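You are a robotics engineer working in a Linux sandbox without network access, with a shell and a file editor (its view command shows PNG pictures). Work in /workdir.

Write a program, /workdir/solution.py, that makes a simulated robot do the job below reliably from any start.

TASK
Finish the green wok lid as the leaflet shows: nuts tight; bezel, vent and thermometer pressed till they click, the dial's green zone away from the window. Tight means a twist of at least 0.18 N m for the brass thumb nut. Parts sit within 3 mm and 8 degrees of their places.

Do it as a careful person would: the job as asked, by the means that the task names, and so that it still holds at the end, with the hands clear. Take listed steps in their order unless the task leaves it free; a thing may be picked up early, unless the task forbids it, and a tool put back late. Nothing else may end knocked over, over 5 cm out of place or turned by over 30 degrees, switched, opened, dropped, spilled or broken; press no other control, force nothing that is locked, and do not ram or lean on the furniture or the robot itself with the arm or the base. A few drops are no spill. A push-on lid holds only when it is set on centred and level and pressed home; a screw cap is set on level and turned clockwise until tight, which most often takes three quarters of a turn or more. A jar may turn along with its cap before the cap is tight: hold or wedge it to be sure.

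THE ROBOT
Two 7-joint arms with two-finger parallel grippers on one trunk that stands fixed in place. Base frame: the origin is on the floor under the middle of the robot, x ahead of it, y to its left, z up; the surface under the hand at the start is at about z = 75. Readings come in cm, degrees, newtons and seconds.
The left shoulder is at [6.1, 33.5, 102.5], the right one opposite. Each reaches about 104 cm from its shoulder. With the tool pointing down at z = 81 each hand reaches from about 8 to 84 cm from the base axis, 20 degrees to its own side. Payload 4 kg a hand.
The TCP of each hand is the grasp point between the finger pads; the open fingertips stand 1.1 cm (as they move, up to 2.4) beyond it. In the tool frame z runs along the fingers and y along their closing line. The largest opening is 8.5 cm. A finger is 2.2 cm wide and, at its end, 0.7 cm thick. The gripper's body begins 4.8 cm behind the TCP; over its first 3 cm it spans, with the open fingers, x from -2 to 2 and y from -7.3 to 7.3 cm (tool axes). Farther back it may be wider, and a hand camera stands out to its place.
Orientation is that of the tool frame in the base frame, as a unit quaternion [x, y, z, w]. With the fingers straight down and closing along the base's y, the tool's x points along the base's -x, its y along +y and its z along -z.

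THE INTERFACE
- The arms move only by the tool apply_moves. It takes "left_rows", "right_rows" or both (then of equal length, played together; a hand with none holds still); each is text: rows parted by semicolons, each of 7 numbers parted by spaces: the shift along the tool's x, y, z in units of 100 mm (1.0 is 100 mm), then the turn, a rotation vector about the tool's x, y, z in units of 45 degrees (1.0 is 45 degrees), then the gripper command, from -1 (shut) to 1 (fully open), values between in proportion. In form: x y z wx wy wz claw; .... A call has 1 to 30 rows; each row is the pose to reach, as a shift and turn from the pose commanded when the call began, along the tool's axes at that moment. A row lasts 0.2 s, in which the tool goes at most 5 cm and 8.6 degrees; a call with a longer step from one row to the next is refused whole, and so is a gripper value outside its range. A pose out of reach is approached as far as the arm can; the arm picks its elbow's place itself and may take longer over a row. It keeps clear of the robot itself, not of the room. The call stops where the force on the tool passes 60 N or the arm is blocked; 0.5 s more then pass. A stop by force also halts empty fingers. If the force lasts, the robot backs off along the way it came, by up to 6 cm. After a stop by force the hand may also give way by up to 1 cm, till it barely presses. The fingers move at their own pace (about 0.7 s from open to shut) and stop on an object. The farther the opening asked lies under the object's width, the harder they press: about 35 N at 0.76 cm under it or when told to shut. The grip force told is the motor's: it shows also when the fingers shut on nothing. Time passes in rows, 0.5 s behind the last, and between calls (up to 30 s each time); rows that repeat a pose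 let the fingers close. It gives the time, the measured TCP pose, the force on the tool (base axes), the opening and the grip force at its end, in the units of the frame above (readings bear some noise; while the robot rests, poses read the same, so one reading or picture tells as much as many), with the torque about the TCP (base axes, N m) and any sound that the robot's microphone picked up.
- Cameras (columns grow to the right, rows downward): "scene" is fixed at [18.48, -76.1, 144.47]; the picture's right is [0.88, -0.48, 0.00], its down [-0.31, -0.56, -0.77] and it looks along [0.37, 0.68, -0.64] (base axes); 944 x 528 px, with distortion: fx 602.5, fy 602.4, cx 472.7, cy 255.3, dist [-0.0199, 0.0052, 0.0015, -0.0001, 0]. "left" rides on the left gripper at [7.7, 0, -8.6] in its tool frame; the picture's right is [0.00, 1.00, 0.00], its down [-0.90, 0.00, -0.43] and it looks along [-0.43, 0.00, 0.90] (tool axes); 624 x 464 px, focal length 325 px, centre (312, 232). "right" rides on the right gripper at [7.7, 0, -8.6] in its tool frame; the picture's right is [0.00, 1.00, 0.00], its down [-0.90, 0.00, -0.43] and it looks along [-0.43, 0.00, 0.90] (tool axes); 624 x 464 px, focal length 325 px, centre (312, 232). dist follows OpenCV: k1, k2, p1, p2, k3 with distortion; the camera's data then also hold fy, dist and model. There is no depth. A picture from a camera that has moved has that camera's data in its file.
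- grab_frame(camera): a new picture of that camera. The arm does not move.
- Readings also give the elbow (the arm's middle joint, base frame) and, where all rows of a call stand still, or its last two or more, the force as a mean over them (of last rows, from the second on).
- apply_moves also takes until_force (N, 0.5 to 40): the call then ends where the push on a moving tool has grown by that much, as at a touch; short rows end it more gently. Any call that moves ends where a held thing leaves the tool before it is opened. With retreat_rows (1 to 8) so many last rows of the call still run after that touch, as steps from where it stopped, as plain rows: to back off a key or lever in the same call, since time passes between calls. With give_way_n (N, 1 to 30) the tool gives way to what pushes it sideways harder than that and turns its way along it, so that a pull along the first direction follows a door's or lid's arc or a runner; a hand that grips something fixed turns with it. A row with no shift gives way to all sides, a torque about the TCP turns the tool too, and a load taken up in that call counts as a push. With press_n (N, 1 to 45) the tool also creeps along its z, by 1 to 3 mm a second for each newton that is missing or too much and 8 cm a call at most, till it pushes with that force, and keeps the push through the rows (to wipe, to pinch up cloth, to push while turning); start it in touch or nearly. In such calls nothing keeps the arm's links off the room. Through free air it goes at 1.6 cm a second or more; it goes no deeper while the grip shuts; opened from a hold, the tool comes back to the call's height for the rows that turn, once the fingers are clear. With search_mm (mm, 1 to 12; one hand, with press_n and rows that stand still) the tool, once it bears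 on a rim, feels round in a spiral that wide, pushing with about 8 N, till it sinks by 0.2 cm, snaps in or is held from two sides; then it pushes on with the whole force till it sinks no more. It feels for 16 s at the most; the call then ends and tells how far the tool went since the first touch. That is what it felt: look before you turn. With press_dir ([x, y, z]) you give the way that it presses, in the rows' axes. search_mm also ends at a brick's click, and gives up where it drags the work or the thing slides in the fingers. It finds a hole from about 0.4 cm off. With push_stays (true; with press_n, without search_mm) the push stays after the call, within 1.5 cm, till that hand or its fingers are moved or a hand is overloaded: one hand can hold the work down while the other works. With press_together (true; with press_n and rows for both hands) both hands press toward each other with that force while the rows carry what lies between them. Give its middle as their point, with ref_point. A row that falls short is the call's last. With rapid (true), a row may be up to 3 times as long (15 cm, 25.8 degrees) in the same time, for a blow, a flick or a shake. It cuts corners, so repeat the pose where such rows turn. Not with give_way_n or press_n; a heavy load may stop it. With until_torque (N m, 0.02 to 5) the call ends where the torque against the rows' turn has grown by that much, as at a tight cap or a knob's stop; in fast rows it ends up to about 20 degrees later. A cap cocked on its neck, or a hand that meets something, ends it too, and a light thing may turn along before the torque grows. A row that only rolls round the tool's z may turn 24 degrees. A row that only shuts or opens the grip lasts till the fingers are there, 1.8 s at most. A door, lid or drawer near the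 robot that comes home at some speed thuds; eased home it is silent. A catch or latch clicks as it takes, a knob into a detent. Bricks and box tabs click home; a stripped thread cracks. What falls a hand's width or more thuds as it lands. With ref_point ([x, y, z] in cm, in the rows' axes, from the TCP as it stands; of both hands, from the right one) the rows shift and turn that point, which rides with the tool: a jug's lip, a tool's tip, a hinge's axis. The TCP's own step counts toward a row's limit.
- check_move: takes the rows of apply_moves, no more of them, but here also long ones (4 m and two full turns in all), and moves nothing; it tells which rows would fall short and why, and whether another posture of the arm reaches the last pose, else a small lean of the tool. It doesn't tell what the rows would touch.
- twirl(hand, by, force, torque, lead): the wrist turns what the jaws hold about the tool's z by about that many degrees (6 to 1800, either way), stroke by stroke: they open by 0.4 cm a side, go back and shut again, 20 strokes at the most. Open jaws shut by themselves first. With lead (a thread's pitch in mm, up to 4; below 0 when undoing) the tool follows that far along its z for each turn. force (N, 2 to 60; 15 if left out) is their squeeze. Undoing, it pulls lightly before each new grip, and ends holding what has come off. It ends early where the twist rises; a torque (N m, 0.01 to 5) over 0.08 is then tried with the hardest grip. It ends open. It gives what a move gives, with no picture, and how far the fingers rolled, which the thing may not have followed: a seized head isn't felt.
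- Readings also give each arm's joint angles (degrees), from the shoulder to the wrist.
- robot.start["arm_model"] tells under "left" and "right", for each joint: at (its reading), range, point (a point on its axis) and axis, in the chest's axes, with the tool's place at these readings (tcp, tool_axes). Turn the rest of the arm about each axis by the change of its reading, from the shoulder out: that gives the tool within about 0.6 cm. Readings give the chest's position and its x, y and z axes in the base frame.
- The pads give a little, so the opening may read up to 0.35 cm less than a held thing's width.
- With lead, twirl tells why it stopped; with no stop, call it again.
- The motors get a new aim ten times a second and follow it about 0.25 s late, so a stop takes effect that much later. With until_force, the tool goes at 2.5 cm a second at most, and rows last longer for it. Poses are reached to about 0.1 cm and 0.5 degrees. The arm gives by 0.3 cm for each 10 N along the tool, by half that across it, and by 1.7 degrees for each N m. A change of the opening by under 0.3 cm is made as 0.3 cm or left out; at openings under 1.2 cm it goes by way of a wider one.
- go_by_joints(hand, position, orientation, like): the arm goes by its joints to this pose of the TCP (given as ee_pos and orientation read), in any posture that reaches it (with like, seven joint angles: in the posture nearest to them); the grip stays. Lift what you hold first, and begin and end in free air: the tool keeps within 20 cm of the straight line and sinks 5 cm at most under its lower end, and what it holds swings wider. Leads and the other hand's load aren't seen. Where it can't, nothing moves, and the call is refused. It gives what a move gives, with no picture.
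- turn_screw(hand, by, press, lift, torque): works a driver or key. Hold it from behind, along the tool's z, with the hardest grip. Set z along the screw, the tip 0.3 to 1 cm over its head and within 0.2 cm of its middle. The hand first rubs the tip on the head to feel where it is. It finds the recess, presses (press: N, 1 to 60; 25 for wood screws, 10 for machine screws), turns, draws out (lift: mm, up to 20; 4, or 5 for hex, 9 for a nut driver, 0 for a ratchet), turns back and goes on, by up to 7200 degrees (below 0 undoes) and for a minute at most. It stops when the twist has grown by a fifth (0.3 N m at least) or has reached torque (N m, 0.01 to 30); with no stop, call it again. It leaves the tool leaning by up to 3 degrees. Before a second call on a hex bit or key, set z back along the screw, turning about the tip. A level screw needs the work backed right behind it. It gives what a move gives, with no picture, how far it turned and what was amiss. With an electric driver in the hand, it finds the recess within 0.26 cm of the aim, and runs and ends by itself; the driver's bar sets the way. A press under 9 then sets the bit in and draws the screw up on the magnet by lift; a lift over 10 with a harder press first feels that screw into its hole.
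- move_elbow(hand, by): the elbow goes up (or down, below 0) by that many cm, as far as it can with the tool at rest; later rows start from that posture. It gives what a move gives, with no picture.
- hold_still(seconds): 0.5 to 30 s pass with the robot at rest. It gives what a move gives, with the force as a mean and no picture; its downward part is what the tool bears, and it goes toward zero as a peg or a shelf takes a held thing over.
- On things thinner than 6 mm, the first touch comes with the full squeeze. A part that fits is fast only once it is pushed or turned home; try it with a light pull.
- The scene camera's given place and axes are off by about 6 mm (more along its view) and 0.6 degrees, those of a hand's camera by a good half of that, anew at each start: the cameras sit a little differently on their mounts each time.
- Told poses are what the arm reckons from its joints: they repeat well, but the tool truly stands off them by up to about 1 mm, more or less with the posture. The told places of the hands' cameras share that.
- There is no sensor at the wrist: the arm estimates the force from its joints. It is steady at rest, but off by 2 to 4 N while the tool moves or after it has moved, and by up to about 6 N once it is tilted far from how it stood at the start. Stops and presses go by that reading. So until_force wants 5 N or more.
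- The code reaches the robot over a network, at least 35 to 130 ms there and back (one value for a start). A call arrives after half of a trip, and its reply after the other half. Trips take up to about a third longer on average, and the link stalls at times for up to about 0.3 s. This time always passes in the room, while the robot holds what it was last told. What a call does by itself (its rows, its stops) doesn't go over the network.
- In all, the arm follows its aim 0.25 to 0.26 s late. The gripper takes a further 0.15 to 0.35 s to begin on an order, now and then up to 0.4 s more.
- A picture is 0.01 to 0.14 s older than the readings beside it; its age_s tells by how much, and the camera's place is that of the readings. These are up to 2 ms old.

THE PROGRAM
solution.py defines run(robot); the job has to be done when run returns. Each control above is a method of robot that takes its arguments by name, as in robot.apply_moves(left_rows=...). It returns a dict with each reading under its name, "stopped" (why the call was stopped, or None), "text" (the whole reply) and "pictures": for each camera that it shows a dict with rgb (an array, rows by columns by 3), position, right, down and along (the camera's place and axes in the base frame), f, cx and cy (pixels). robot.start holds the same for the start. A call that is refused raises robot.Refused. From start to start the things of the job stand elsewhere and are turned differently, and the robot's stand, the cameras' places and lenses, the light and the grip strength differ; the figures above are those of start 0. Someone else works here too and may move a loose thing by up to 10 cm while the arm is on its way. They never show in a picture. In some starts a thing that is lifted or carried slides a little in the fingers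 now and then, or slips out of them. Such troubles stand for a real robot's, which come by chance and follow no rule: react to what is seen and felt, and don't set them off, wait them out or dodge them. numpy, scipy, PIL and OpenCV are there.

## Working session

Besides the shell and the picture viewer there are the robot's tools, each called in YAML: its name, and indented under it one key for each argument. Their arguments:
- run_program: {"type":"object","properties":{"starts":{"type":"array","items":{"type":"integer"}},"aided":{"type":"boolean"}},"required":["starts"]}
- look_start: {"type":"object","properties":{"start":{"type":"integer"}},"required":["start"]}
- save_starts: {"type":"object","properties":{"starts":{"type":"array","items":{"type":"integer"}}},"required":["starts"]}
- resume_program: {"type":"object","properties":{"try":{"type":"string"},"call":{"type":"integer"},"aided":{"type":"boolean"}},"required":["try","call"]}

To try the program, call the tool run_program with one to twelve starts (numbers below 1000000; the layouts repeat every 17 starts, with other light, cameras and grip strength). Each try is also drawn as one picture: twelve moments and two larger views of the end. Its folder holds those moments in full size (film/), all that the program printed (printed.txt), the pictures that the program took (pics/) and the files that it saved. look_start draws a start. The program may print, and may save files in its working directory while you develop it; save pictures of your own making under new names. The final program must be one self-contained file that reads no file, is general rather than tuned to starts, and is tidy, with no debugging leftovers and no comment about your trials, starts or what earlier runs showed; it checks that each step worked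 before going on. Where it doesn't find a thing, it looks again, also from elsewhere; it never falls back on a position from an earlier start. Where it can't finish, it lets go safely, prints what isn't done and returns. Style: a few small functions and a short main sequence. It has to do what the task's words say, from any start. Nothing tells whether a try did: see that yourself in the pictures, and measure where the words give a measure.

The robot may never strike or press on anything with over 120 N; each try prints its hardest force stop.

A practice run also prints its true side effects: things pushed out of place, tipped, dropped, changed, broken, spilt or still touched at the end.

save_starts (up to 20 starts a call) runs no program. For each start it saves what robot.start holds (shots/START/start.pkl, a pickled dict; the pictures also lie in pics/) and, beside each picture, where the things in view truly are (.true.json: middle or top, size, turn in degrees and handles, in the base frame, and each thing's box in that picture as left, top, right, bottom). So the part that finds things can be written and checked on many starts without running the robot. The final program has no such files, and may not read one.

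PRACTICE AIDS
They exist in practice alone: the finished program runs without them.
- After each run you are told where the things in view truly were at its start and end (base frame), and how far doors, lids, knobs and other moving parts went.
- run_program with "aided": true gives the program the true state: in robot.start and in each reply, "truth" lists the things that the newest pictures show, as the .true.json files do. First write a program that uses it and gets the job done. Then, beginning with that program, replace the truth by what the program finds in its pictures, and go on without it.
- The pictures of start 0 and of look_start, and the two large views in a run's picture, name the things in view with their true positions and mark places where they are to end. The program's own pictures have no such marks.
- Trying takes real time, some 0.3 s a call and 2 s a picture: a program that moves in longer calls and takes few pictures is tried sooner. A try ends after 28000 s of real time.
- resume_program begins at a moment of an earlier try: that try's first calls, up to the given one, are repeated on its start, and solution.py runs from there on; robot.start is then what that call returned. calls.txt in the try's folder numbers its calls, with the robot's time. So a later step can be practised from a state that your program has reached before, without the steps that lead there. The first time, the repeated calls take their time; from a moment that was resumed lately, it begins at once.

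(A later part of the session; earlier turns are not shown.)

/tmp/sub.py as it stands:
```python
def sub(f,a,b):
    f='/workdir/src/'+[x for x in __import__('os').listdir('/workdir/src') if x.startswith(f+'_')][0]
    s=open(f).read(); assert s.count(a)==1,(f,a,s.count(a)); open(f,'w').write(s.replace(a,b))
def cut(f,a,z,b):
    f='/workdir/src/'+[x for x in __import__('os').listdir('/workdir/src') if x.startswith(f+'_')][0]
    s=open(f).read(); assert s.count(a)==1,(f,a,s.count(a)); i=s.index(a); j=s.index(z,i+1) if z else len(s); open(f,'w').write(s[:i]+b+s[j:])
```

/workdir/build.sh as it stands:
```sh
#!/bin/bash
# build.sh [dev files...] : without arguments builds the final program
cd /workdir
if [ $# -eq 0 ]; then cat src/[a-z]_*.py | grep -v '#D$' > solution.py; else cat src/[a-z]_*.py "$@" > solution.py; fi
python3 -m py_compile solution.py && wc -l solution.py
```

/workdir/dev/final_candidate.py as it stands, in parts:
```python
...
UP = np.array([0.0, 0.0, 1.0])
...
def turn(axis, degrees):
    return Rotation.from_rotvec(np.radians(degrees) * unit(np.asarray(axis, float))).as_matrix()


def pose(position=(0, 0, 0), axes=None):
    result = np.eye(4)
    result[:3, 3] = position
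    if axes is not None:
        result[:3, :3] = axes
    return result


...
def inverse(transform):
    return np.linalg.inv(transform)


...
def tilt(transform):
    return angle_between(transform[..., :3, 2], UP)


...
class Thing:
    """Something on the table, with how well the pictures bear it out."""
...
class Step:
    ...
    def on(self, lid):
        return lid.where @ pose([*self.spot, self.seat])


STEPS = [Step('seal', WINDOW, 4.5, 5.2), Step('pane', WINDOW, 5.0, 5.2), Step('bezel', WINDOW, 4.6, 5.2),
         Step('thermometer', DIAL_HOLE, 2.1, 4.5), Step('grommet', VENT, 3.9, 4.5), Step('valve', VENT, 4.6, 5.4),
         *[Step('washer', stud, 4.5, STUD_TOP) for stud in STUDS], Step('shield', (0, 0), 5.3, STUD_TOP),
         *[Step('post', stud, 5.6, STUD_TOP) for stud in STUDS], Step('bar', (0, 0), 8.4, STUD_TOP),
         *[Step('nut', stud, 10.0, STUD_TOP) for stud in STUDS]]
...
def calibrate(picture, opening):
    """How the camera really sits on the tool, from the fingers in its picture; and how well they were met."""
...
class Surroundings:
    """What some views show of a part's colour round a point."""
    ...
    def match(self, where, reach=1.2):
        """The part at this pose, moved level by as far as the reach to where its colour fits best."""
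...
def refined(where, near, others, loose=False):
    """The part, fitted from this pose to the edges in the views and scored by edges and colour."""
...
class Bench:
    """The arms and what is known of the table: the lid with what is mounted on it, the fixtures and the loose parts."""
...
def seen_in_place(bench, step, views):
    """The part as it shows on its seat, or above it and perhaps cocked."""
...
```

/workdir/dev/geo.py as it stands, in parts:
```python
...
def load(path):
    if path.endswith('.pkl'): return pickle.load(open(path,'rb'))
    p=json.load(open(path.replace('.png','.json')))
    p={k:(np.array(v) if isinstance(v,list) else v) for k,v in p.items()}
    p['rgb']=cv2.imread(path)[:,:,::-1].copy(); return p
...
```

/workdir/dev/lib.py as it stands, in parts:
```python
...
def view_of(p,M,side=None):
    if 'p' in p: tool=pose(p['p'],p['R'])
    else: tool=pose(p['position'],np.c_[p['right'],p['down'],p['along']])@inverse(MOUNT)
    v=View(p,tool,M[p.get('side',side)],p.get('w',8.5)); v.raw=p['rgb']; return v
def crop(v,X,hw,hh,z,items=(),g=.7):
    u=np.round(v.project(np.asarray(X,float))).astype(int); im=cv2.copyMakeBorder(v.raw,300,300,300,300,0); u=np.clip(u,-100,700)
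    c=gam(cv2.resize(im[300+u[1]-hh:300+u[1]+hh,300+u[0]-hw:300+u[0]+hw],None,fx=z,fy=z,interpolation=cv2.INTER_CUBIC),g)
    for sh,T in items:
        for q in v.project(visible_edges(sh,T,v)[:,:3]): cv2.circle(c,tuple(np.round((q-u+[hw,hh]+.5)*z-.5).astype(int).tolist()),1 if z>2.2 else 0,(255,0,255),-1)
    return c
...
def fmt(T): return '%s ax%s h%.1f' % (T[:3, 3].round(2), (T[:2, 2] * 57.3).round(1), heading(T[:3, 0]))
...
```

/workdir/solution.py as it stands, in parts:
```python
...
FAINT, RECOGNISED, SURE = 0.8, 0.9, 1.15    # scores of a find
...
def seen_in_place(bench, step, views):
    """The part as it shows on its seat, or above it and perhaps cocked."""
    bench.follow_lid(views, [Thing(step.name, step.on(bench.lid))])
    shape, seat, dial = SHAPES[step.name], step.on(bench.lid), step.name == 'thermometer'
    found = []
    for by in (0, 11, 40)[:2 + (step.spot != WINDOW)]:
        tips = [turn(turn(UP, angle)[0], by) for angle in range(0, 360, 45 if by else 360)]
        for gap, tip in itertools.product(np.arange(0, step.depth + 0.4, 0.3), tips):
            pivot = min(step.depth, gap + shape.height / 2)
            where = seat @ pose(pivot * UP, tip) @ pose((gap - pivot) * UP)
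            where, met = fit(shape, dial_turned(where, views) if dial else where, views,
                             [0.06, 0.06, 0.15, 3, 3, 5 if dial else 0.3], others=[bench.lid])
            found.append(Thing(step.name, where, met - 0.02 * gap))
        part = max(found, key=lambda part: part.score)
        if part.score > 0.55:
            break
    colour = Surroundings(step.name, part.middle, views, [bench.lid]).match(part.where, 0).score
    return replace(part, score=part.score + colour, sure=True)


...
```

View /workdir/v/a.png

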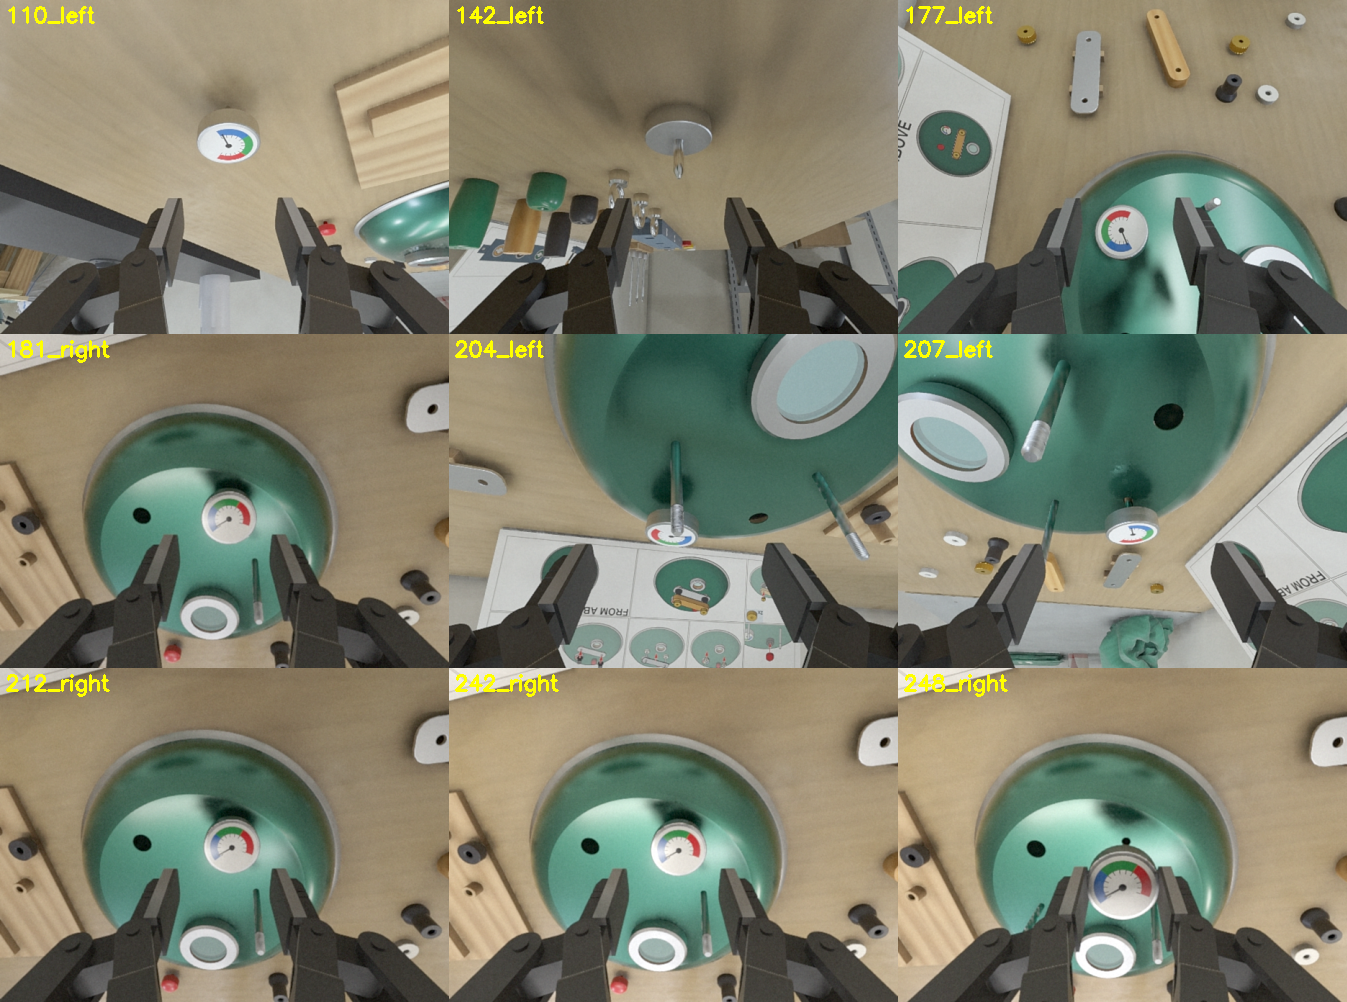

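```bash
cd /workdir; grep -v '#D$' src/g_sight.py; cat runs/027_start150/pics/181_right.json
```

```text
# ---------------------------------------------------------------- finding things

def ramp(values, none, full):
    return np.clip((values - none) / (full - none), 0, 1)


COLOURS = {
    'orange': lambda light, red, blue: ramp(red + 0.2 * blue, 0.1, 0.2) * ramp(blue, -0.1, -0.25),
    'red': lambda light, red, blue: ramp(red, 0.3, 0.55) * ramp(blue, -0.3, -0.1),
    'brass': lambda light, red, blue: (ramp(blue - 0.4 * np.maximum(light, 0), -0.15, -0.35)
                                       * ramp(red + 0.2 * blue, 0.16, 0.08)),
    'beech': lambda light, red, blue: ramp(0.6 * light + 3 * red - 0.3 * blue, -0.02, 0.3) * ramp(red, 0.3, 0.2),
    'pine': lambda light, red, blue: ramp(light + 2 * red, -0.15, 0.3) * ramp(red, -0.1, -0.05),
    'glass': lambda light, red, blue: ramp(red, -0.13, -0.2) * ramp(red, -0.5, -0.36) * ramp(light, -0.3, -0.1),
    'white': lambda light, red, blue: (ramp(blue, 0.08, 0.18) * ramp(abs(red + 0.13), 0.12, 0.06)
                                       * ramp(light, -0.55, -0.25)),
    'dial': lambda light, red, blue: (ramp(np.maximum(blue, 0.4 * abs(red) * (light > 0.1)), 0.08, 0.18)
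                                      * ramp(light + np.maximum(red, 0), -0.6, -0.25)),
    'black': lambda light, red, blue: (ramp(blue - 0.35 * light, 0.22, 0.38) * ramp(abs(red + 0.08), 0.35, 0.2)
                                       * ramp(light, 0, -0.2)),
    'print': lambda light, red, blue: ramp(np.maximum(blue, -red), 0.08, 0.16),
    'green': lambda light, red, blue: ramp(red, -0.2, -0.4),
}


def level_grid(middle, half, cell):
    """Points on a level plane; rows run along x and columns along y."""
    xs, ys = [np.arange(-round(h / cell), round(h / cell) + 1) * cell for h in np.broadcast_to(half, 2)]
    return np.stack(np.meshgrid(xs, ys, 0.0, indexing='ij'), axis=-1)[:, :, 0] + middle


def colour_map(view, colour, grid, others=()):
    """At each point: 0.5 where the view shows the colour, -0.5 where it shows another, 0 where it shows nothing."""
    seen = unhidden(grid, view, others)
    likeness = COLOURS[colour](*cv2.split(view.sample(view.tints, view.project(grid))))
    return (likeness - 0.5) * seen, seen


def outline(shape, where, grid, eye):
    """Which points of a grid the shape covers or lies behind, as seen from a point."""
    beyond = (grid + 12 * unit(grid - eye)).reshape(-1, 3)
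    return shape.hides(apply(inverse(where), beyond), apply(inverse(where), eye)).reshape(grid.shape[:2])


def contrast(colours, seen, inside, rim=3):
    """For each shift of an outline, how much more of the colour lies inside it than close round it."""
    disc = cv2.getStructuringElement(cv2.MORPH_ELLIPSE, (2 * rim + 1,) * 2)
    around = cv2.dilate(inside.astype(np.uint8), disc) > inside

    def mean(mask):
        total, count = [cv2.filter2D(np.float32(image), -1, np.float32(mask), borderType=cv2.BORDER_CONSTANT)
                        for image in (colours, seen)]
        return total / np.maximum(count, 0.7 * mask.sum() + 1)

    return mean(inside) - mean(around)


def likely_spots(solid, colour, views, ground, headings=(0,), cell=0.25, count=8):
    """The points and headings at which the colour makes a patch like the solid's top, the likeliest first."""
    grid = level_grid([62, 0, 0], (36, 58), cell)
    grid[..., 2] = ground.under(grid)[..., 0] + solid.middle[2]
    colours, seen = np.sum([colour_map(view, colour, grid) for view in views], axis=0)
    patch = level_grid(solid.middle, solid.span + 5 * cell, cell)
    outlines = [outline(solid, pose(axes=turn(UP, angle)), patch, 500 * UP) for angle in headings]
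    scores = np.array([contrast(colours / np.maximum(seen, 1), seen > 0, inside) for inside in outlines])
    best, spots = scores.max(axis=0), []
    while len(spots) < count and best.max() > 0.2:
        at = np.unravel_index(best.argmax(), best.shape)
        spots.append((grid[at], headings[scores[:, at[0], at[1]].argmax()]))
        best[np.linalg.norm((grid - grid[at])[..., :2], axis=-1) < solid.span] = 0
    return spots


def nearest_views(views, solid, where, others=(), count=3):
    """The views that show the most of a solid, from near and from above."""
    points = apply(where, solid.points[::7] + (solid.middle - solid.points[::7]) * 0.1)
    shares = [unhidden(points + 0.5 * UP, view, others).mean() for view in views]
    worth = [share ** 3 / np.sum((view.eye - where[:3, 3]) ** 2) for share, view in zip(shares, views)]
    return [views[i] for i in np.argsort(worth)[::-1][:count] if shares[i] > 0.4 and worth[i] > 0.3 * max(worth)]


class Surroundings:
    """What some views show of a part's colour round a point."""

    def __init__(self, name, point, views, others):
        self.name, self.shape, self.views = name, SHAPES[name], views
        self.cell = np.clip(self.shape.span / 14, 0.1, 0.2)
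        self.grid = level_grid(point, np.hypot(self.shape.span, self.shape.height / 2) + 1.7, self.cell)
        self.maps = [colour_map(view, KINDS[name].colour, self.grid, others) for view in views]
        self.offsets = self.grid - point

    def match(self, where, reach=1.2):
        """The part at this pose, moved level by as far as the reach to where its colour fits best."""
        scores = np.mean([contrast(*colours, outline(self.shape, where, self.grid, view.eye))
                          for colours, view in zip(self.maps, self.views)], axis=0)
        scores[np.linalg.norm(self.offsets, axis=-1) > reach] = -1
        at = np.unravel_index(scores.argmax(), scores.shape)
        return Thing(self.name, shifted(where, self.offsets[at]), scores[at])


def resting(shape, axes, point, ground, overhang=0.45):
    """The pose in which the shape lies with its middle over the point. Its rim may touch what stands beside it."""
    where = pose(point - axes @ shape.middle, axes)
    points, core = apply(where, shape.points), np.append(shape.core, 0)
    inward = (apply(where, np.clip(shape.points, -core, core) + shape.middle) - points) * [1, 1, 0]
    points += unit(inward) * np.minimum(np.linalg.norm(inward, axis=1, keepdims=True), overhang)
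    return shifted(where, (ground.under(points)[:, 0] - points[:, 2]).max() * UP)


def dial_turned(where, views):
    """The thermometer's pose, turned about its axis so that its y points at the green zone if a view shows that."""
    ring = apply(where, ring_edges([0, 0, SHAPES['thermometer'].height], 1.26, 120)[:, :3])
    views = [view for view in views if angle_between(view.eye - ring.mean(axis=0), where[:3, 2]) < 75]
    if not views:
        return where
    tints = np.mean([view.sample(view.tints, view.project(ring)[None])[0] for view in views], axis=0)
    zones = np.zeros((120, 3))
    zones[-10:], zones[:17], zones[17:43], zones[43:70] = (0, 1, 0), (0, 1, 0), (0, -1, -1), (0, -0.5, 1)
    scores = [np.sum(np.roll(zones - zones.mean(axis=0), shift, axis=0) * tints) for shift in range(120)]
    return where @ pose(axes=turn(UP, 3 * np.argmax(scores)))


def ways_to_lie(shape, where, ground):
    """The pose set down on the ground and, where that is uneven, also tipped as far as it would go."""
    middle, axes = apply(where, shape.middle), where[:3, :3]
    ways = [resting(shape, axes, middle, ground)]
    if np.ptp(ground.under(apply(where, shape.points))[:, 0]) > 0.1:
        tips = [turn(turn(UP, a)[0], by) for a in range(0, 360, 15) for by in range(0, 31, 3)]
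        tipped = min((resting(shape, tip @ axes, middle, ground, 0) for tip in tips),
                     key=lambda at: apply(at, shape.middle)[2])
        if angle_between(tipped[:3, 2], axes[:, 2]) > 4:
            ways.append(tipped)
    return ways


def refined(where, near, others, loose=False):
    """The part, fitted from this pose to the edges in the views and scored by edges and colour."""
    if near.name == 'thermometer':
        where = dial_turned(where, near.views)
    scale = max(view.focal / np.linalg.norm(view.eye - where[:3, 3]) for view in near.views)
    reaches = np.maximum(np.array([0.35, 0.25, 0.15, 0.1, 0]) * scale, 2).round()
    spin = 6 if near.shape.long or near.name == 'thermometer' or 35 < tilt(where) < 145 else 0.1
    slack = [0.4, 0.4, 0.1, 1, 1, spin] if loose else [0.4, 0.4, 0.02, 0.1, 0.1, spin]
    where, met = fit(near.shape, where, near.views, slack, reaches, others=others)
    return Thing(near.name, where, met + near.match(where, 0).score)


def best_reading(name, point, angle, views, ground, others):
    """Of the ways in which a part may be lying at about this point, the one that the views bear out best."""
    shape, kind = SHAPES[name], KINDS[name]
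    views = nearest_views(views, shape, pose(point - shape.middle, turn(UP, angle)), others)
    near, found = Surroundings(name, point, views, others), []
    for rest, lift in itertools.product(kind.rests if views else (), (0, STAND_TOP * UP) if name == 'shield' else (0,)):
        angles = angle + np.array([-4, 0, 4]) if shape.long else range(0, 360, 20 if rest % 180 else 360)
        poses = [shifted(resting(shape, turn(UP, a) @ turn([1, 0, 0], rest), point, ground), lift) for a in angles]
        for match in sorted(map(near.match, poses), key=lambda part: -part.score)[:1 if shape.long else 3]:
            for tipped, where in enumerate(ways_to_lie(shape, match.where, ground) if match.score > 0.2 else ()):
                found.append(refined(shifted(where, lift), near, others, tipped))
                found[-1].score -= 0.05 * bool(rest % 180)
    best = max(found, key=lambda part: part.score, default=Thing(name, pose(point)))
    rival = max((part.score for part in found if abs(tilt(part.where) - tilt(best.where)) > 30), default=0)
    on_lid = ground.under(point)[0] > TABLE + 3
    return replace(best, sure=best.score > max(rival + 0.12, SURE) and not on_lid)


def propped(part, views, ground, others):
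    """The part as it would lie with one side on something else, tipped as the views bear out best."""
    near = Surroundings(part.name, part.middle, views, others)
    tips = [turn(part.where[:3, :3] @ turn(UP, angle)[0], by) for angle in range(0, 360, 45) for by in (10, 22)]
    poses = [near.match(resting(part.shape, tip @ part.where[:3, :3], part.middle, ground)).where for tip in tips]
    best = max((refined(where, near, others, loose=True) for where in poses), key=lambda found: found.score)
    return replace(best, score=best.score - 0.15)


def find_parts(name, views, ground, others):
    shape = SHAPES[name]
    spots = likely_spots(shape, KINDS[name].colour, views, ground, range(0, 180, 10 if shape.long else 180))
    return [best_reading(name, *spot, views, ground, others) for spot in spots]


def find_patch(name, colour, views, headings):
    """A large thing, placed where its first solid makes the best patch of its colour."""
    spots = likely_spots(SHAPES[name].members[0][0], colour, views, Relief([]), headings, count=1)
    if not spots:
        raise Setback(f'the {name} is not to be seen')
    return Thing(name, pose([*spots[0][0][:2], TABLE], turn(UP, spots[0][1])))


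def fitted_all_round(thing, shape, views, angles, likely=()):
    """The thing, fitted to the views from the one of these turns about the vertical that suits them best."""
    points = apply(thing.where, shape.members[0][0].points[::5])
    views = sorted(views, key=lambda view: -view.shows(points).mean())[:3]
    slack = [1, 1, 0.005, 0.02, 0.02, 6]
    turned = [thing.where @ pose(axes=turn(UP, angle)) for angle in angles]
    rough = sorted((fit(shape, where, views[:2], slack, (10, 8, 6, 4)) for where in turned), key=lambda pair: -pair[1])
    fits = [fit(shape, where @ pose(axes=turn(UP, angle)), views, slack, (6, 5, 4, 3, 2, 2))
            for angle in (0, -3, 3) for where, _ in rough[:5]]
    for guess in *likely, *[where for where, _ in fits[:5]]:
        if best_met(fits)[1] < WELL_MET:
            fits.append(fit_from_round_about(shape, guess, views, slack))
    return Thing(thing.name, *best_met(fits), shape)
{"position": [78.61, -11.97, 97.27], "right": [-0.1621, -0.9836, -0.079], "down": [-0.9115, 0.1186, 0.3939], "along": [-0.378, 0.1359, -0.9158], "f": 324.8, "cx": 312.0, "cy": 232.0, "age_s": 0.044}
```

```bash
cd /workdir; grep -n "class Thing" -A32 src/*.py | grep -v '#D$' | cut -d- -f3- ; grep -n "^SURE\|^FAINT\|^BARELY" src/*.py; grep -h "^sighted" runs/02[46]_start*/log.txt | head -5
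```

```text
src/b_shapes.py:158:class Thing:
    """Something on the table, with how well the pictures bear it out."""
    name: str
    where: np.ndarray
    score: float = 0.0
    shape: object = None
    sure: bool = False

    def __post_init__(self):
        self.shape = self.shape or SHAPES[self.name]

    @property
    def middle(self):
        return apply(self.where, self.shape.middle)

    @property
    def camouflaged(self):
        """Polished parts that stand on edge mirror the table, and so show little of their own colour."""
        return self.name in ('bezel', 'thermometer') and 70 < tilt(self.where) < 110

    def bears_out(self, expected):
        return self.score > RECOGNISED - 0.35 * (self.camouflaged and expected.camouflaged)

    def covers(self, point):
        x, y, z = np.abs(np.r_[(point - self.middle)[:2], 0] @ self.where[:3, :3])
        return np.linalg.norm(np.maximum([x, y] - self.shape.core, 0)) < self.shape.radius and z < self.shape.height


@dataclass
class Kind:
    """How a part is told and handled."""
    colour: str
    grip_height: float        # the middle of the band that the fingers take
src/b_shapes.py:154:FAINT, RECOGNISED, SURE = 0.8, 0.9, 1.15    # scores of a find
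src/c_camera.py:7:BARELY_MET, WELL_MET = 0.28, 0.42    # shares of a shape's edges that a fit finds in the pictures
sighted 1.56 [-0.11 -0.07 -0.  ] [58.13 33.38 76.78] ax[-0.01 -0.  ] h0.0
sighted 1.46 [-0.1  -0.06 -0.01] [65.88 33.51 76.77] ax[-0.    0.02] h0.0
sighted 1.33 [-0.09 -0.02 -0.04] [52.56 43.6  74.93] ax[-0.05  0.06] h0.0
sighted 1.57 [-0.07 -0.05 -0.01] [62.21 26.24 75.79] ax[-0.01 -0.  ] h144.6
sighted 1.49 [-0.09 -0.07 -0.  ] [50.25 28.64 74.97] ax[-0. -0.] h-0.0
```

```bash
cd /workdir; cat > /tmp/rep150.py <<'EOF'
exec(open('/workdir/dev/lib.py').read())
def pic(run,n):
    f=glob.glob(f'/workdir/runs/{run}/pics/{n}.json')[0]; j=json.load(open(f)); j['rgb']=cv2.imread(f[:-4]+'png')[:,:,::-1].copy()
    for k in('position','right','down','along'): j[k]=np.array(j[k])
    return j
run='027_start150'
M={s:calibrate(pic(run,'000_'+s),8.51)[0] for s in('left','right')}
def view(n,w):
    p=pic(run,n); p['w']=w; return view_of(p,M,n.split('_')[1])
b=Bench.__new__(Bench); b.done=STEPS[:3]; b.lid=Thing('lid',pose([65.3,-5.95,75],turn(UP,-90.5)),1); b.lid.shape=b.assembly; b.parts=[]; b.fixtures={}
step=STEPS[3]; print(step)
tiles=[]
v=view('177_left',5.0); part=seen_in_place(b,step,[v]); print('in place',part.score,fmt(part.where),fmt(inverse(step.on(b.lid))@part.where))
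tiles.append(crop(v,part.middle,70,70,3,[(part.shape,part.where)]))
for n in '181_right','212_right','242_right':
    v=view(n,5.0); others=[b.lid]
    near=Surroundings(part.name,part.middle,[v],others)
    for where in (part.where,near.match(part.where).where):
        f=refined(where,near,others,loose=3<tilt(where)<177)
        print(n,'%.2f colour %.2f'%(f.score,near.match(f.where,0).score),fmt(f.where))
    tiles.append(crop(v,part.middle,70,70,3,[(part.shape,f.where)]))
    tiles.append(cv2.cvtColor(cv2.resize(np.uint8(255*(near.maps[0][0]+.5)),(420,420),interpolation=0),cv2.COLOR_GRAY2RGB))
while len(tiles)%4: tiles.append(tiles[0]*0)
cv2.imwrite('/workdir/v/a.png',np.vstack([np.hstack(tiles[i:i+4]) for i in range(0,len(tiles),4)])[:,:,::-1])
EOF
python3 /tmp/rep150.py; grep -h "^sighted" runs/0[12][0-9]_start*/log.txt | awk '{print int($2*10)/10}' | sort -n | uniq -c
```

```text
Step(name='thermometer', spot=(3.6, 5.6), seat=2.1, entry=4.5)
lid met 0.67 [65.43 -6.01 74.95] ax[0.  0.1] h-90.1
in place? met 0.84 colour 0.58 [-0.07 -0.03  1.81] ax[6. 7.] h0.9 90 [0.124 0.134 0.134 0.139 0.15  0.171 0.15  0.109]
in place 1.4219697911065503 [70.99 -9.53 78.87] ax[ 7.  -5.8] h-89.2 [-0.07 -0.03  1.81] ax[6. 7.] h0.9
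181_right 0.87 colour 0.10 [70.86 -9.56 78.77] ax[ 6.7 -5. ] h-89.1
181_right 0.86 colour 0.11 [70.86 -9.5  78.74] ax[ 6.4 -5.9] h-89.1
212_right 0.87 colour 0.12 [70.82 -9.51 78.73] ax[ 6.7 -5.9] h-89.2
212_right 0.87 colour 0.12 [70.81 -9.49 78.71] ax[ 6.7 -6.1] h-89.3
242_right 0.91 colour 0.10 [70.88 -9.56 78.77] ax[ 6.6 -5.3] h-89.1
242_right 0.88 colour 0.10 [70.87 -9.5  78.73] ax[ 6.5 -6.1] h-89.1
     12 0
      1 0.1
      2 0.4
      2 0.5
      6 0.9
      8 1
     19 1.1
     64 1.2
    128 1.3
    239 1.4
    413 1.5
    316 1.6
    176 1.7
     17 1.8
```

View /workdir/v/a.png

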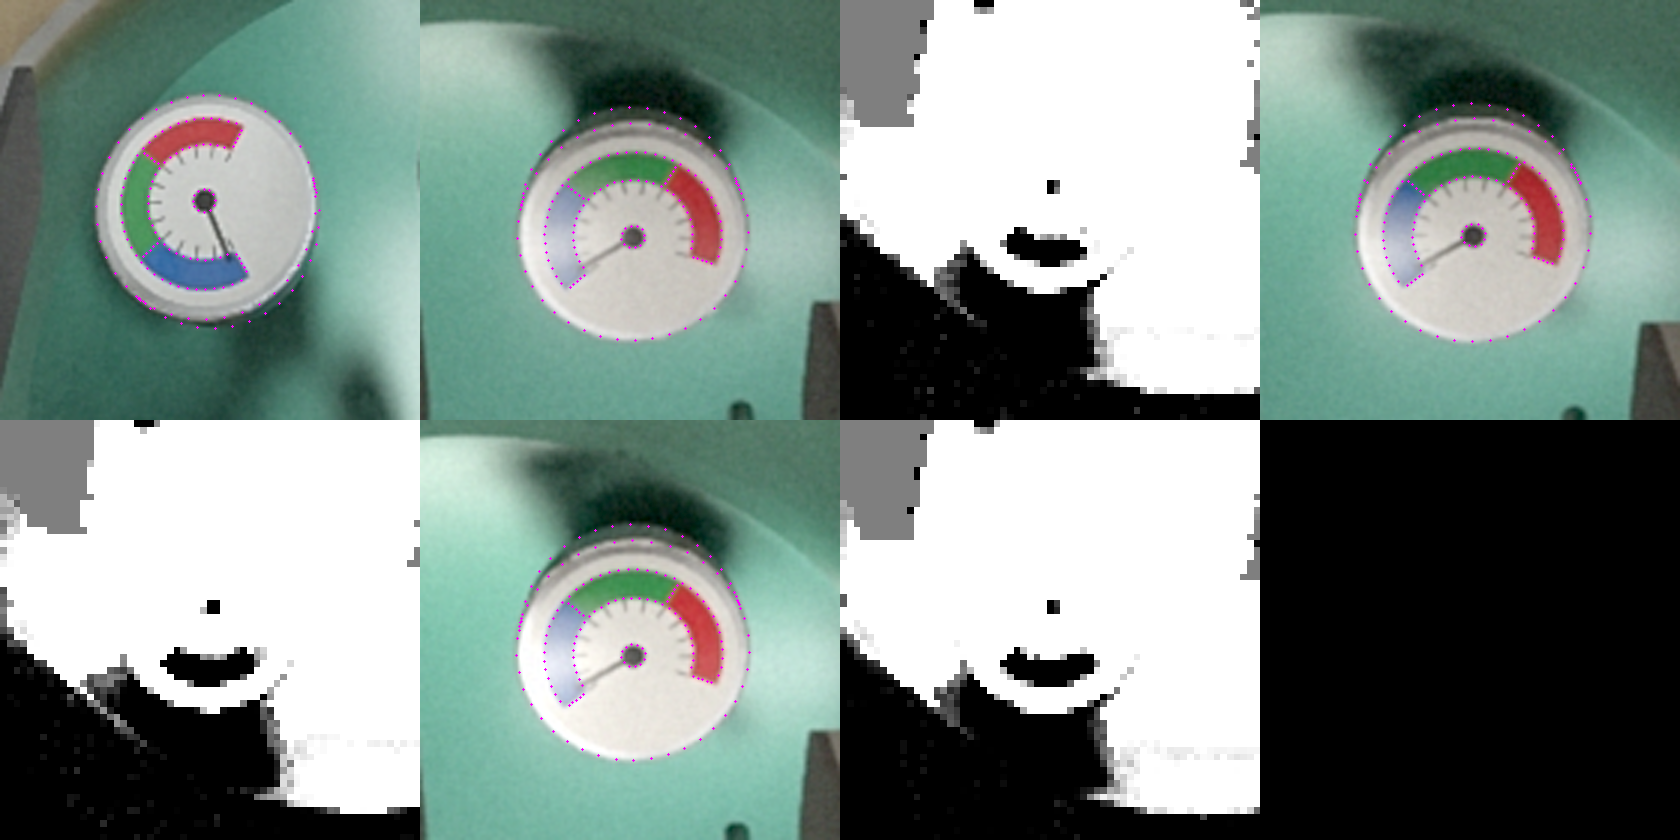

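```bash
cd /workdir; python3 - <<'EOF'
import glob,re
rows=[];sg=[]
for f in sorted(glob.glob('runs/0[12][0-9]_start*/log.txt')):
    run=f.split('/')[1]
    if run<'015': continue
    L=open(f).read().split('\n'); name=''
    for i,l in enumerate(L):
        m=re.match(r'===== fetch (\w+)',l)
        if m: name=m.group(1)
        m=re.match(r'in place\? met (\S+) colour (\S+) (\[.*?\])',l)
        if m:
            nxt=[x for x in L[i+1:i+4] if x.startswith(('DONE','SETBACK'))]
            rows.append((float(m.group(1))+float(m.group(2)),run,name,m.group(1),m.group(2),m.group(3),nxt[:1]))
        m=re.match(r'sighted (\S+) (.*)',l)
        if m and float(m.group(1))<1.05: sg.append((float(m.group(1)),run,name,m.group(2)[:70],[x[:60] for x in L[i+1:i+2] if x.startswith('SETB')]))
rows.sort(); print(len(rows))
for r in rows:
    if r[0]<1.03: print('%.2f'%r[0],*r[1:])
print()
for r in sorted(sg): print(*r)
EOF
```

```text
1242
-0.04 018_start97 thermometer 0.04 -0.08 [-0.34 -0.01 -0.14] ['SETBACK thermometer the thermometer cannot be taken']
-0.03 018_start97 thermometer 0.04 -0.07 [ 0.01 -0.   -0.07] []
-0.03 018_start97 thermometer 0.05 -0.08 [-0.01 -0.34  0.56] ['SETBACK thermometer the thermometer cannot be taken']
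-0.02 018_start97 thermometer 0.05 -0.07 [-0.01 -0.34  0.59] ['SETBACK thermometer the thermometer cannot be taken']
-0.02 018_start97 thermometer 0.04 -0.06 [-0.01 -0.34  0.58] ['SETBACK thermometer the thermometer cannot be taken']
-0.01 018_start97 thermometer 0.05 -0.06 [-0.34 -0.01 -0.17] ['SETBACK thermometer the thermometer cannot be taken']
0.03 017_start75 thermometer 0.04 -0.01 [-0.01  0.08  2.73] ['SETBACK thermometer the thermometer is not to be seen']
0.03 020_start97  0.10 -0.07 [-0.    1.14  0.45] []
0.05 017_start78 thermometer 0.06 -0.01 [-0.24  0.24  0.33] ['SETBACK thermometer the thermometer is not to be seen']
0.05 018_start95 thermometer 0.06 -0.01 [-0.24  0.23  0.33] []
0.06 017_start84 thermometer 0.09 -0.03 [-0.35 -0.01  0.03] []
0.06 017_start75 thermometer 0.07 -0.01 [-0.01  0.    2.79] ['SETBACK thermometer the thermometer is not to be seen']
0.07 017_start84 thermometer 0.09 -0.02 [ 0.   -0.34 -0.02] ['SETBACK thermometer the thermometer cannot be taken']
0.07 017_start84 thermometer 0.09 -0.02 [ 0.   -0.35 -0.05] ['SETBACK thermometer the thermometer is not to be seen']
0.07 017_start84 thermometer 0.09 -0.02 [ 0.01 -0.34 -0.05] ['SETBACK thermometer the thermometer is not to be seen']
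0.07 017_start84 thermometer 0.09 -0.02 [-0.24 -0.24 -0.05] ['SETBACK thermometer the thermometer is not to be seen']
0.07 016_start59 shield 0.16 -0.09 [ 0.01 -0.    0.6 ] ['SETBACK shield the shield is not to be seen']
0.07 017_start75 thermometer 0.08 -0.01 [-0.01 -0.    2.77] ['SETBACK thermometer the thermometer is not to be seen']
0.07 018_start89 thermometer 0.13 -0.06 [-0.35 -0.   -0.02] ['SETBACK thermometer the thermometer is not on its place']
0.08 017_start84 thermometer 0.09 -0.01 [-0.   -0.34 -0.02] ['SETBACK thermometer the thermometer is not to be seen']
0.08 018_start85 bar 0.11 -0.03 [0.01 0.01 0.3 ] ['SETBACK bar the bar cannot be taken']
0.08 018_start85 bar 0.11 -0.03 [0.15 0.09 0.34] ['SETBACK bar the bar cannot be taken']
0.08 020_start97  0.11 -0.03 [0.   1.14 0.45] ['SETBACK thermometer the thermometer is not to be seen']
0.09 018_start85 bar 0.12 -0.03 [0.17 0.09 0.71] ['SETBACK bar the bar cannot be taken']
0.09 017_start75 thermometer 0.07 0.02 [ 0.06 -0.02  2.73] ['SETBACK thermometer the thermometer is not to be seen']
0.10 017_start70 thermometer 0.12 -0.02 [-0.11 -0.06  1.8 ] ['SETBACK thermometer the thermometer is not to be seen']
0.10 018_start85 bar 0.12 -0.02 [0.01 0.   0.32] ['SETBACK bar the bar cannot be taken']
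0.10 018_start95 thermometer 0.15 -0.05 [0.24 0.25 0.03] []
0.10 018_start85 bar 0.11 -0.01 [-0.05  0.01  0.95] []
0.11 018_start95 thermometer 0.15 -0.04 [0.24 0.25 0.01] ['SETBACK thermometer the thermometer is not to be seen']
0.11 018_start95 thermometer 0.16 -0.05 [0.26 0.26 0.04] ['SETBACK thermometer the thermometer is not to be seen']
0.12 015_start34 bar 0.15 -0.03 [ 0.03 -0.14  0.02] []
0.12 018_start95 thermometer 0.16 -0.04 [0.25 0.27 0.06] []
0.12 019_start85  0.15 -0.03 [-0.    0.56  0.28] []
0.13 015_start34 bar 0.16 -0.03 [ 0.03 -0.14  0.01] []
0.13 017_start78 thermometer 0.06 0.07 [-0.24 -0.24  0.64] ['SETBACK thermometer the thermometer is not to be seen']
0.13 018_start85 bar 0.13 -0.00 [-0.09 -0.11  0.99] ['SETBACK bar the bar cannot be taken']
0.15 017_start81 washer 0.15 0.00 [-0.01  0.11  0.04] []
0.15 017_start81 washer 0.15 0.00 [-0.02  0.11 -0.02] []
0.15 017_start81 washer 0.16 -0.01 [0.11 0.02 1.45] ['SETBACK washer the washer is not to be seen']
0.15 017_start82 nut 0.12 0.03 [-0.1  -0.09  0.03] []
0.15 017_start78 thermometer 0.07 0.08 [-0.25 -0.25  0.64] ['SETBACK thermometer the thermometer is not to be seen']
0.16 016_start59 shield 0.18 -0.02 [-0.05 -0.05  0.35] []
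0.16 017_start70 thermometer 0.12 0.04 [0.06 0.01 2.69] ['SETBACK thermometer the thermometer is not to be seen']
0.16 017_start81 washer 0.16 0.00 [ 0.11  0.01 -0.07] []
0.18 017_start70 thermometer 0.12 0.06 [ 0.02 -0.03  2.09] ['SETBACK thermometer the thermometer is not to be seen']
0.18 017_start70 thermometer 0.12 0.06 [ 0.03 -0.06  2.09] ['SETBACK thermometer the thermometer is not to be seen']
0.18 017_start78 thermometer 0.06 0.12 [-0.19 -0.21  0.88] ['SETBACK thermometer the thermometer is not to be seen']
0.18 017_start81 washer 0.18 0.00 [-0.   -0.07 -0.11] []
0.18 022_start95  0.24 -0.06 [0.83 0.81 0.36] ['SETBACK thermometer the thermometer is not to be seen']
0.19 017_start68 post 0.15 0.04 [-0.01 -0.04  1.18] []
0.19 017_start78 thermometer 0.06 0.13 [-0.24 -0.24  0.66] []
0.19 018_start87 washer 0.19 0.00 [ 0.3  -0.19  0.09] []
0.19 018_start88 nut 0.21 -0.02 [ 0.27 -0.27  0.46] ['SETBACK nut the nut is not to be seen']
0.19 018_start88 nut 0.22 -0.03 [ 0.3  -0.3   0.18] ['SETBACK nut the nut is not to be seen']
0.19 018_start89 thermometer 0.13 0.06 [0.01 0.04 2.74] []
0.19 022_start95  0.24 -0.05 [0.84 0.81 0.37] []
0.19 022_start95  0.25 -0.06 [0.85 0.81 0.36] []
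0.20 015_start35 post 0.17 0.03 [0.01 0.02 2.97] []
0.20 022_start95  0.25 -0.05 [0.83 0.82 0.36] []
0.21 018_start88 nut 0.21 0.00 [ 0.29 -0.25  0.47] ['SETBACK nut the nut is not to be seen']
0.23 018_start95 thermometer 0.12 0.11 [0.22 0.26 0.62] ['SETBACK thermometer the thermometer is not to be seen']
0.24 017_start77 valve 0.21 0.03 [-0.15 -0.03  0.05] []
0.25 018_start100 valve 0.25 0.00 [ 0.    0.   -0.03] ['SETBACK valve the valve is not to be seen']
0.25 018_start100 valve 0.26 -0.01 [ 0.    0.   -0.03] ['SETBACK valve the valve is not to be seen']
0.25 018_start88 nut 0.30 -0.05 [-0.16 -0.03  1.17] []
0.26 018_start100 valve 0.26 0.00 [ 0.    0.   -0.05] []
0.26 018_start88 nut 0.22 0.04 [ 0.05 -0.04  0.89] []
0.26 018_start88 nut 0.23 0.03 [-0.31 -0.25  0.02] []
0.27 018_start100 valve 0.27 0.00 [ 0.    0.   -0.04] ['SETBACK valve the valve is not to be seen']
0.27 018_start100 valve 0.27 0.00 [-0.01  0.01 -0.05] ['SETBACK valve the valve is not to be seen']
0.27 022_start95  0.25 0.02 [0.82 0.8  0.36] ['SETBACK thermometer the thermometer is not to be seen']
0.29 017_start78 valve 0.29 0.00 [-0.   -0.02  0.05] ['SETBACK valve the valve is not to be seen']
0.29 018_start100 valve 0.29 -0.00 [-0.02  0.02 -0.05] ['SETBACK valve the valve is not to be seen']
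0.30 017_start78 valve 0.30 0.00 [ 0.   -0.02  0.05] []
0.30 017_start78 valve 0.30 0.00 [ 0.01 -0.01  0.03] ['SETBACK valve the valve is not to be seen']
0.30 017_start78 valve 0.30 0.00 [ 0.01 -0.01  0.06] []
0.30 018_start99  0.38 -0.08 [ 0.05 -0.01 -0.1 ] []
0.30 017_start70 bezel 0.27 0.03 [ 0.   -0.1   0.32] []
0.30 018_start88 nut 0.23 0.07 [ 0.06 -0.05  0.91] ['SETBACK nut the nut is not to be seen']
0.30 018_start95 thermometer 0.16 0.14 [-0.24 -0.24  0.  ] ['SETBACK thermometer the thermometer is not on its place']
0.32 018_start89 bezel 0.19 0.13 [ 0.07 -0.06  0.55] []
0.33 017_start69 bezel 0.20 0.13 [ 0.   -0.05  0.36] ['SETBACK bezel the bezel is not to be seen']
0.33 017_start69 bezel 0.20 0.13 [-0.   -0.06  0.62] ['SETBACK bezel the bezel is not to be seen']
0.34 016_start63 nut 0.25 0.09 [-0.01  0.12  0.32] ['SETBACK nut the nut is not on its place']
0.34 017_start82 bezel 0.18 0.16 [ 0.04 -0.06  0.33] ['SETBACK bezel the bezel is not to be seen']
0.34 017_start82 bezel 0.19 0.15 [ 0.08 -0.05  0.57] ['SETBACK bezel the bezel is not to be seen']
0.34 018_start91 bar 0.22 0.12 [-0.01  0.01  0.06] ['SETBACK bar the bar cannot be taken']
0.34 018_start91 bar 0.22 0.12 [-0.16 -0.11  0.02] ['SETBACK bar the bar cannot be taken']
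0.35 017_start69 bezel 0.21 0.14 [ 0.02 -0.02  0.62] ['SETBACK bezel the bezel is not to be seen']
0.35 017_start69 bezel 0.21 0.14 [-0.01 -0.06  0.36] ['SETBACK bezel the bezel is not to be seen']
0.35 017_start82 bezel 0.19 0.16 [ 0.05 -0.06  0.33] ['SETBACK bezel the bezel is not to be seen']
0.35 018_start91 bar 0.23 0.12 [-0.16 -0.1   0.02] ['SETBACK bar the bar cannot be taken']
0.35 018_start99 bezel 0.22 0.13 [ 0.07 -0.04  0.6 ] []
0.36 017_start82 bezel 0.20 0.16 [ 0.04 -0.06  0.33] ['SETBACK bezel the bezel is not to be seen']
0.36 018_start91 bar 0.25 0.11 [-0.15 -0.12  0.  ] ['SETBACK bar the bar cannot be taken']
0.36 024_start115 grommet 0.17 0.19 [0.24 0.26 0.02] []
0.37 017_start77 washer 0.20 0.17 [-0.08 -0.1   5.15] ['SETBACK washer the washer is not to be seen']
0.39 017_start77 washer 0.18 0.21 [-0.07  0.03  5.45] ['SETBACK washer the washer is not to be seen']
0.40 015_start42 valve 0.14 0.26 [ 0.02 -0.1   0.3 ] ['SETBACK valve the valve is not on its place']
0.40 021_start92 shield 0.34 0.06 [-0.01 -0.11 -0.1 ] []
0.41 021_start92 shield 0.35 0.06 [ 0.   -0.08 -0.1 ] []
0.43 017_start77 washer 0.17 0.26 [ 0.05 -0.12  5.43] ['SETBACK washer the washer is not to be seen']
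0.49 018_start89 thermometer 0.22 0.27 [ 0.22 -0.17  0.65] []
0.55 017_start72 seal 0.33 0.22 [-0.01 -0.04  0.3 ] []
0.60 017_start81 washer 0.16 0.44 [0.05 0.05 5.75] ['SETBACK washer the washer is not to be seen']
0.65 017_start75 seal 0.36 0.29 [-0.03  0.01  0.29] []
0.71 015_start37 grommet 0.51 0.20 [-0.02 -0.19  0.1 ] ['SETBACK grommet the grommet is not on its place']
0.74 017_start84 shield 0.20 0.54 [0.03 0.09 2.7 ] ['SETBACK shield the shield is not on its place']
0.76 017_start69 pane 0.37 0.39 [ 0.01  0.02 -0.1 ] []
0.80 017_start78 pane 0.39 0.41 [ 0.   -0.01  0.03] ['SETBACK pane the pane is not on its place']
0.80 017_start78 pane 0.39 0.41 [ 0.   -0.01  0.03] ['SETBACK pane the pane is not on its place']
0.81 017_start78 pane 0.40 0.41 [ 0.   -0.01  0.03] []
0.86 017_start78 pane 0.41 0.45 [-0.01  0.05 -0.  ] []
0.86 018_start100 thermometer 0.80 0.06 [-0.03 -0.02 -0.08] ['DONE thermometer']
0.87 015_start34 grommet 0.58 0.29 [-0.03 -0.02  0.02] ['DONE grommet']
0.95 017_start73 washer 0.25 0.70 [-0.01 -0.08  5.74] []
0.96 017_start75 pane 0.40 0.56 [ 0.03 -0.14  0.45] []
0.97 017_start73 washer 0.26 0.71 [-0.02 -0.08  5.74] []
0.97 017_start75 pane 0.41 0.56 [ 0.02 -0.14  0.44] []
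1.00 015_start54 thermometer 0.73 0.27 [ 0.02 -0.01 -0.05] ['DONE thermometer']
1.02 015_start35 thermometer 0.76 0.26 [ 0.02 -0.02  0.  ] ['DONE thermometer']
1.02 024_start122 thermometer 0.78 0.24 [ 0.01 -0.01 -0.03] ['DONE thermometer']

0.01 017_start68 thermometer [-0.56 -0.99 -0.  ] [44.42  7.24 74.96] ax[-0.01 -0.01] h31.5 ['SETBACK thermometer the thermometer is not where it was']
0.02 017_start75 grommet [-1.1  -0.47 -0.  ] [60.66 40.67 75.  ] ax[-0.  0.] h0.0 ['SETBACK grommet the grommet is not where it was']
0.02 024_start125 post [-1.12 -0.47 -0.  ] [75.7  13.59 75.  ] ax[0. 0.] h-0.0 ['SETBACK post the post is not where it was']
0.03 016_start51 post [-0.06  0.05 -0.  ] [ 42.63 -25.41  75.  ] ax[-0.  0.] h0.0 ['SETBACK post the post is not where it was']
0.04 024_start118 valve [-0.    0.01  0.  ] [60.46 37.23 74.98] ax[-0. -0.] h-0.0 ['SETBACK valve the valve is not where it was']
0.05 015_start50 grommet [-0.04 -0.14  0.  ] [58.18 18.8  75.78] ax[-0. -0.] h-0.0 ['SETBACK grommet the grommet is not where it was']
0.05 024_start119 bar [-0.25 -0.87  0.  ] [ 62.53 -37.09  74.99] ax[-0.    0.02] h125.4 ['SETBACK bar the bar is not where it was']
0.07 016_start64 washer [-0.06 -0.    0.  ] [ 52.15 -33.16  75.01] ax[ 0. -0.] h0.0 ['SETBACK washer the washer is not where it was']
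0.14 017_start78 bezel [ 0.99 -0.64 -0.02] [73.11  9.75 75.68] ax[13.49  0.18] h-0.0 ['SETBACK bezel the bezel is not where it was']
0.94 016_start59 shield [-0.23  0.06 -0.  ] [ 62.57 -10.52  81.5 ] ax[-0.   -0.01] h83.7 []
0.96 018_start89 bezel [ 0.07 -0.07 -0.16] [43.88 25.7  77.82] ax[-57.3   -0.67] h-89.3 []
0.99 017_start68 thermometer [ 0.13  0.01 -0.01] [35.47  8.85 78.58] ax[ 0.01 -0.01] h0.0 []
0.99 017_start68 thermometer [-0.05 -0.07  0.02] [73.47 -9.37 78.69] ax[-1.11 -9.55] h-151.8 []
0.99 017_start75 seal [ 0.15 -0.13 -0.  ] [55.18  1.17 80.21] ax[0.   0.01] h-0.0 []
1.0 016_start59 shield [ 0.04 -0.06 -0.1 ] [ 62.66 -10.51  80.74] ax[26.02  5.46] h85.5 []
1.0 017_start78 thermometer [ 0.05 -0.05 -0.  ] [76.9  -0.51 78.61] ax[ 0.05 -0.03] h-0.0 []
1.03 020_start97 thermometer [ 0.03  0.06 -0.03] [68.03 10.53 78.78] ax[ 5.02 -7.57] h-100.0 []
1.04 018_start100 thermometer [-0.01  0.   -0.01] [34.96 13.35 78.56] ax[-0.    0.01] h-0.0 []
```

```bash
cd /workdir; python3 - <<'EOF'
exec(open('/tmp/sub.py').read())
sub('b',"""        return self.score > RECOGNISED - 0.35 * (self.camouflaged and expected.camouflaged)
""","""        \"\"\"Less is asked of a part that is camouflaged, or that has been made sure of at this place before.\"\"\"
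        return self.score > RECOGNISED - max(0.35 * (self.camouflaged and expected.camouflaged), 0.2 * expected.sure)
""")
sub('i',"""    return replace(part, score=part.score + colour, sure=True)
""","""    return replace(part, score=part.score + max(colour, part.score - 0.5), sure=True)    # glare may blot out the colour
""")
EOF
./build.sh; awk 'length>120' solution.py; sed -n 1,60p dev/head.py; grep -h "until_force': 3\|until_force': 4" runs/026_start140/log.txt | head -5 | cut -c1-260; grep -l "force on\|passed 60\|overload" runs/0[12][0-9]_start*/log.txt | head -20
```

```text
1696 solution.py
import pickle, time
np.set_printoptions(precision=2, suppress=True, linewidth=200)
LOG = open('log.txt', 'w', buffering=1)
VIEWS = open('views.pkl', 'wb')
NV = [0]
def note(*a):
    print(*a, file=LOG)
def fmt(T): return '%s ax%s h%.1f' % (T[:3, 3], T[:2, 2] * 57.3, heading(T[:3, 0]))
class Proxy:
    def __init__(s, robot):
        s.r, s.start, s.Refused, s.truth, s.n = robot, robot.start, robot.Refused, {}, 0
        s.last = None; s.seen(robot.start)
        pickle.dump({k: v for k, v in robot.start.items()}, open('start.pkl', 'wb'))
    def seen(s, r):
        if r.get('truth'): s.last = r['truth']
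    def __getattr__(s, name):
        def f(**kw):
            s.n += 1
            r = getattr(s.r, name)(**kw); s.seen(r)
            side = kw.get('hand') or kw.get('camera') or ('left' if 'left_rows' in kw else 'right')
            o = {k: (v.count(';') + 1 if k.endswith('rows') and isinstance(v, str) else np.round(v, 2).tolist() if isinstance(v, (list, float)) else v) for k, v in kw.items()}
            if name == 'grab_frame': note('  #%d look %s v%d' % (s.n, side, NV[0])); return r
            if side + '_ee_pos' not in r: note('  #%d' % s.n, name, r['text'][:300]); return r
            g = lambda k: np.array(r[side + '_' + k])
            extra = [l for l in r['text'].split('\n') if l and not l.startswith(('left_', 'right_', 'time', 'chest', 'truth'))]
            note('  #%d t%.0f' % (s.n, r['time']), name[:5], *['%s=%s' % kv for kv in o.items() if kv[0] not in ('position', 'orientation')], g('ee_pos'), 'F', g('contact_force').round(0), 'Tz %.2f' % g('torque')[2], 'w%.2f/%.0f' % (g('opening'), g('grasp_force')), 'q', g('joint angles').round(0).astype(int), '|', r['stopped'] or '', ' '.join(extra)[:400])
            return r
        return f
_look = Arm.look
def look(self):
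    v = _look(self); v.index = NV[0]; NV[0] += 1
    pickle.dump(dict(call=self.robot.n, side=self.side, tool=v.tool, mount=v.mount, opening=v.opening, f=v.focal, c=v.centre, load=self.load and (self.load.name, self.load.held), truth=getattr(self.robot, 'last', None)), VIEWS); VIEWS.flush()
    return v
Arm.look = look
_run = run
def run(robot):
    _run(Proxy(robot))
runs/010_start2/log.txt
runs/011_start0/log.txt
runs/011_start1/log.txt
runs/011_start12/log.txt
runs/011_start13/log.txt
runs/011_start14/log.txt
runs/011_start16/log.txt
runs/011_start3/log.txt
runs/011_start4/log.txt
runs/011_start6/log.txt
runs/011_start7/log.txt
runs/011_start8/log.txt
runs/011_start9/log.txt
runs/012_start0/log.txt
runs/012_start1/log.txt
runs/012_start10/log.txt
runs/012_start11/log.txt
runs/012_start14/log.txt
runs/012_start15/log.txt
runs/012_start2/log.txt
```

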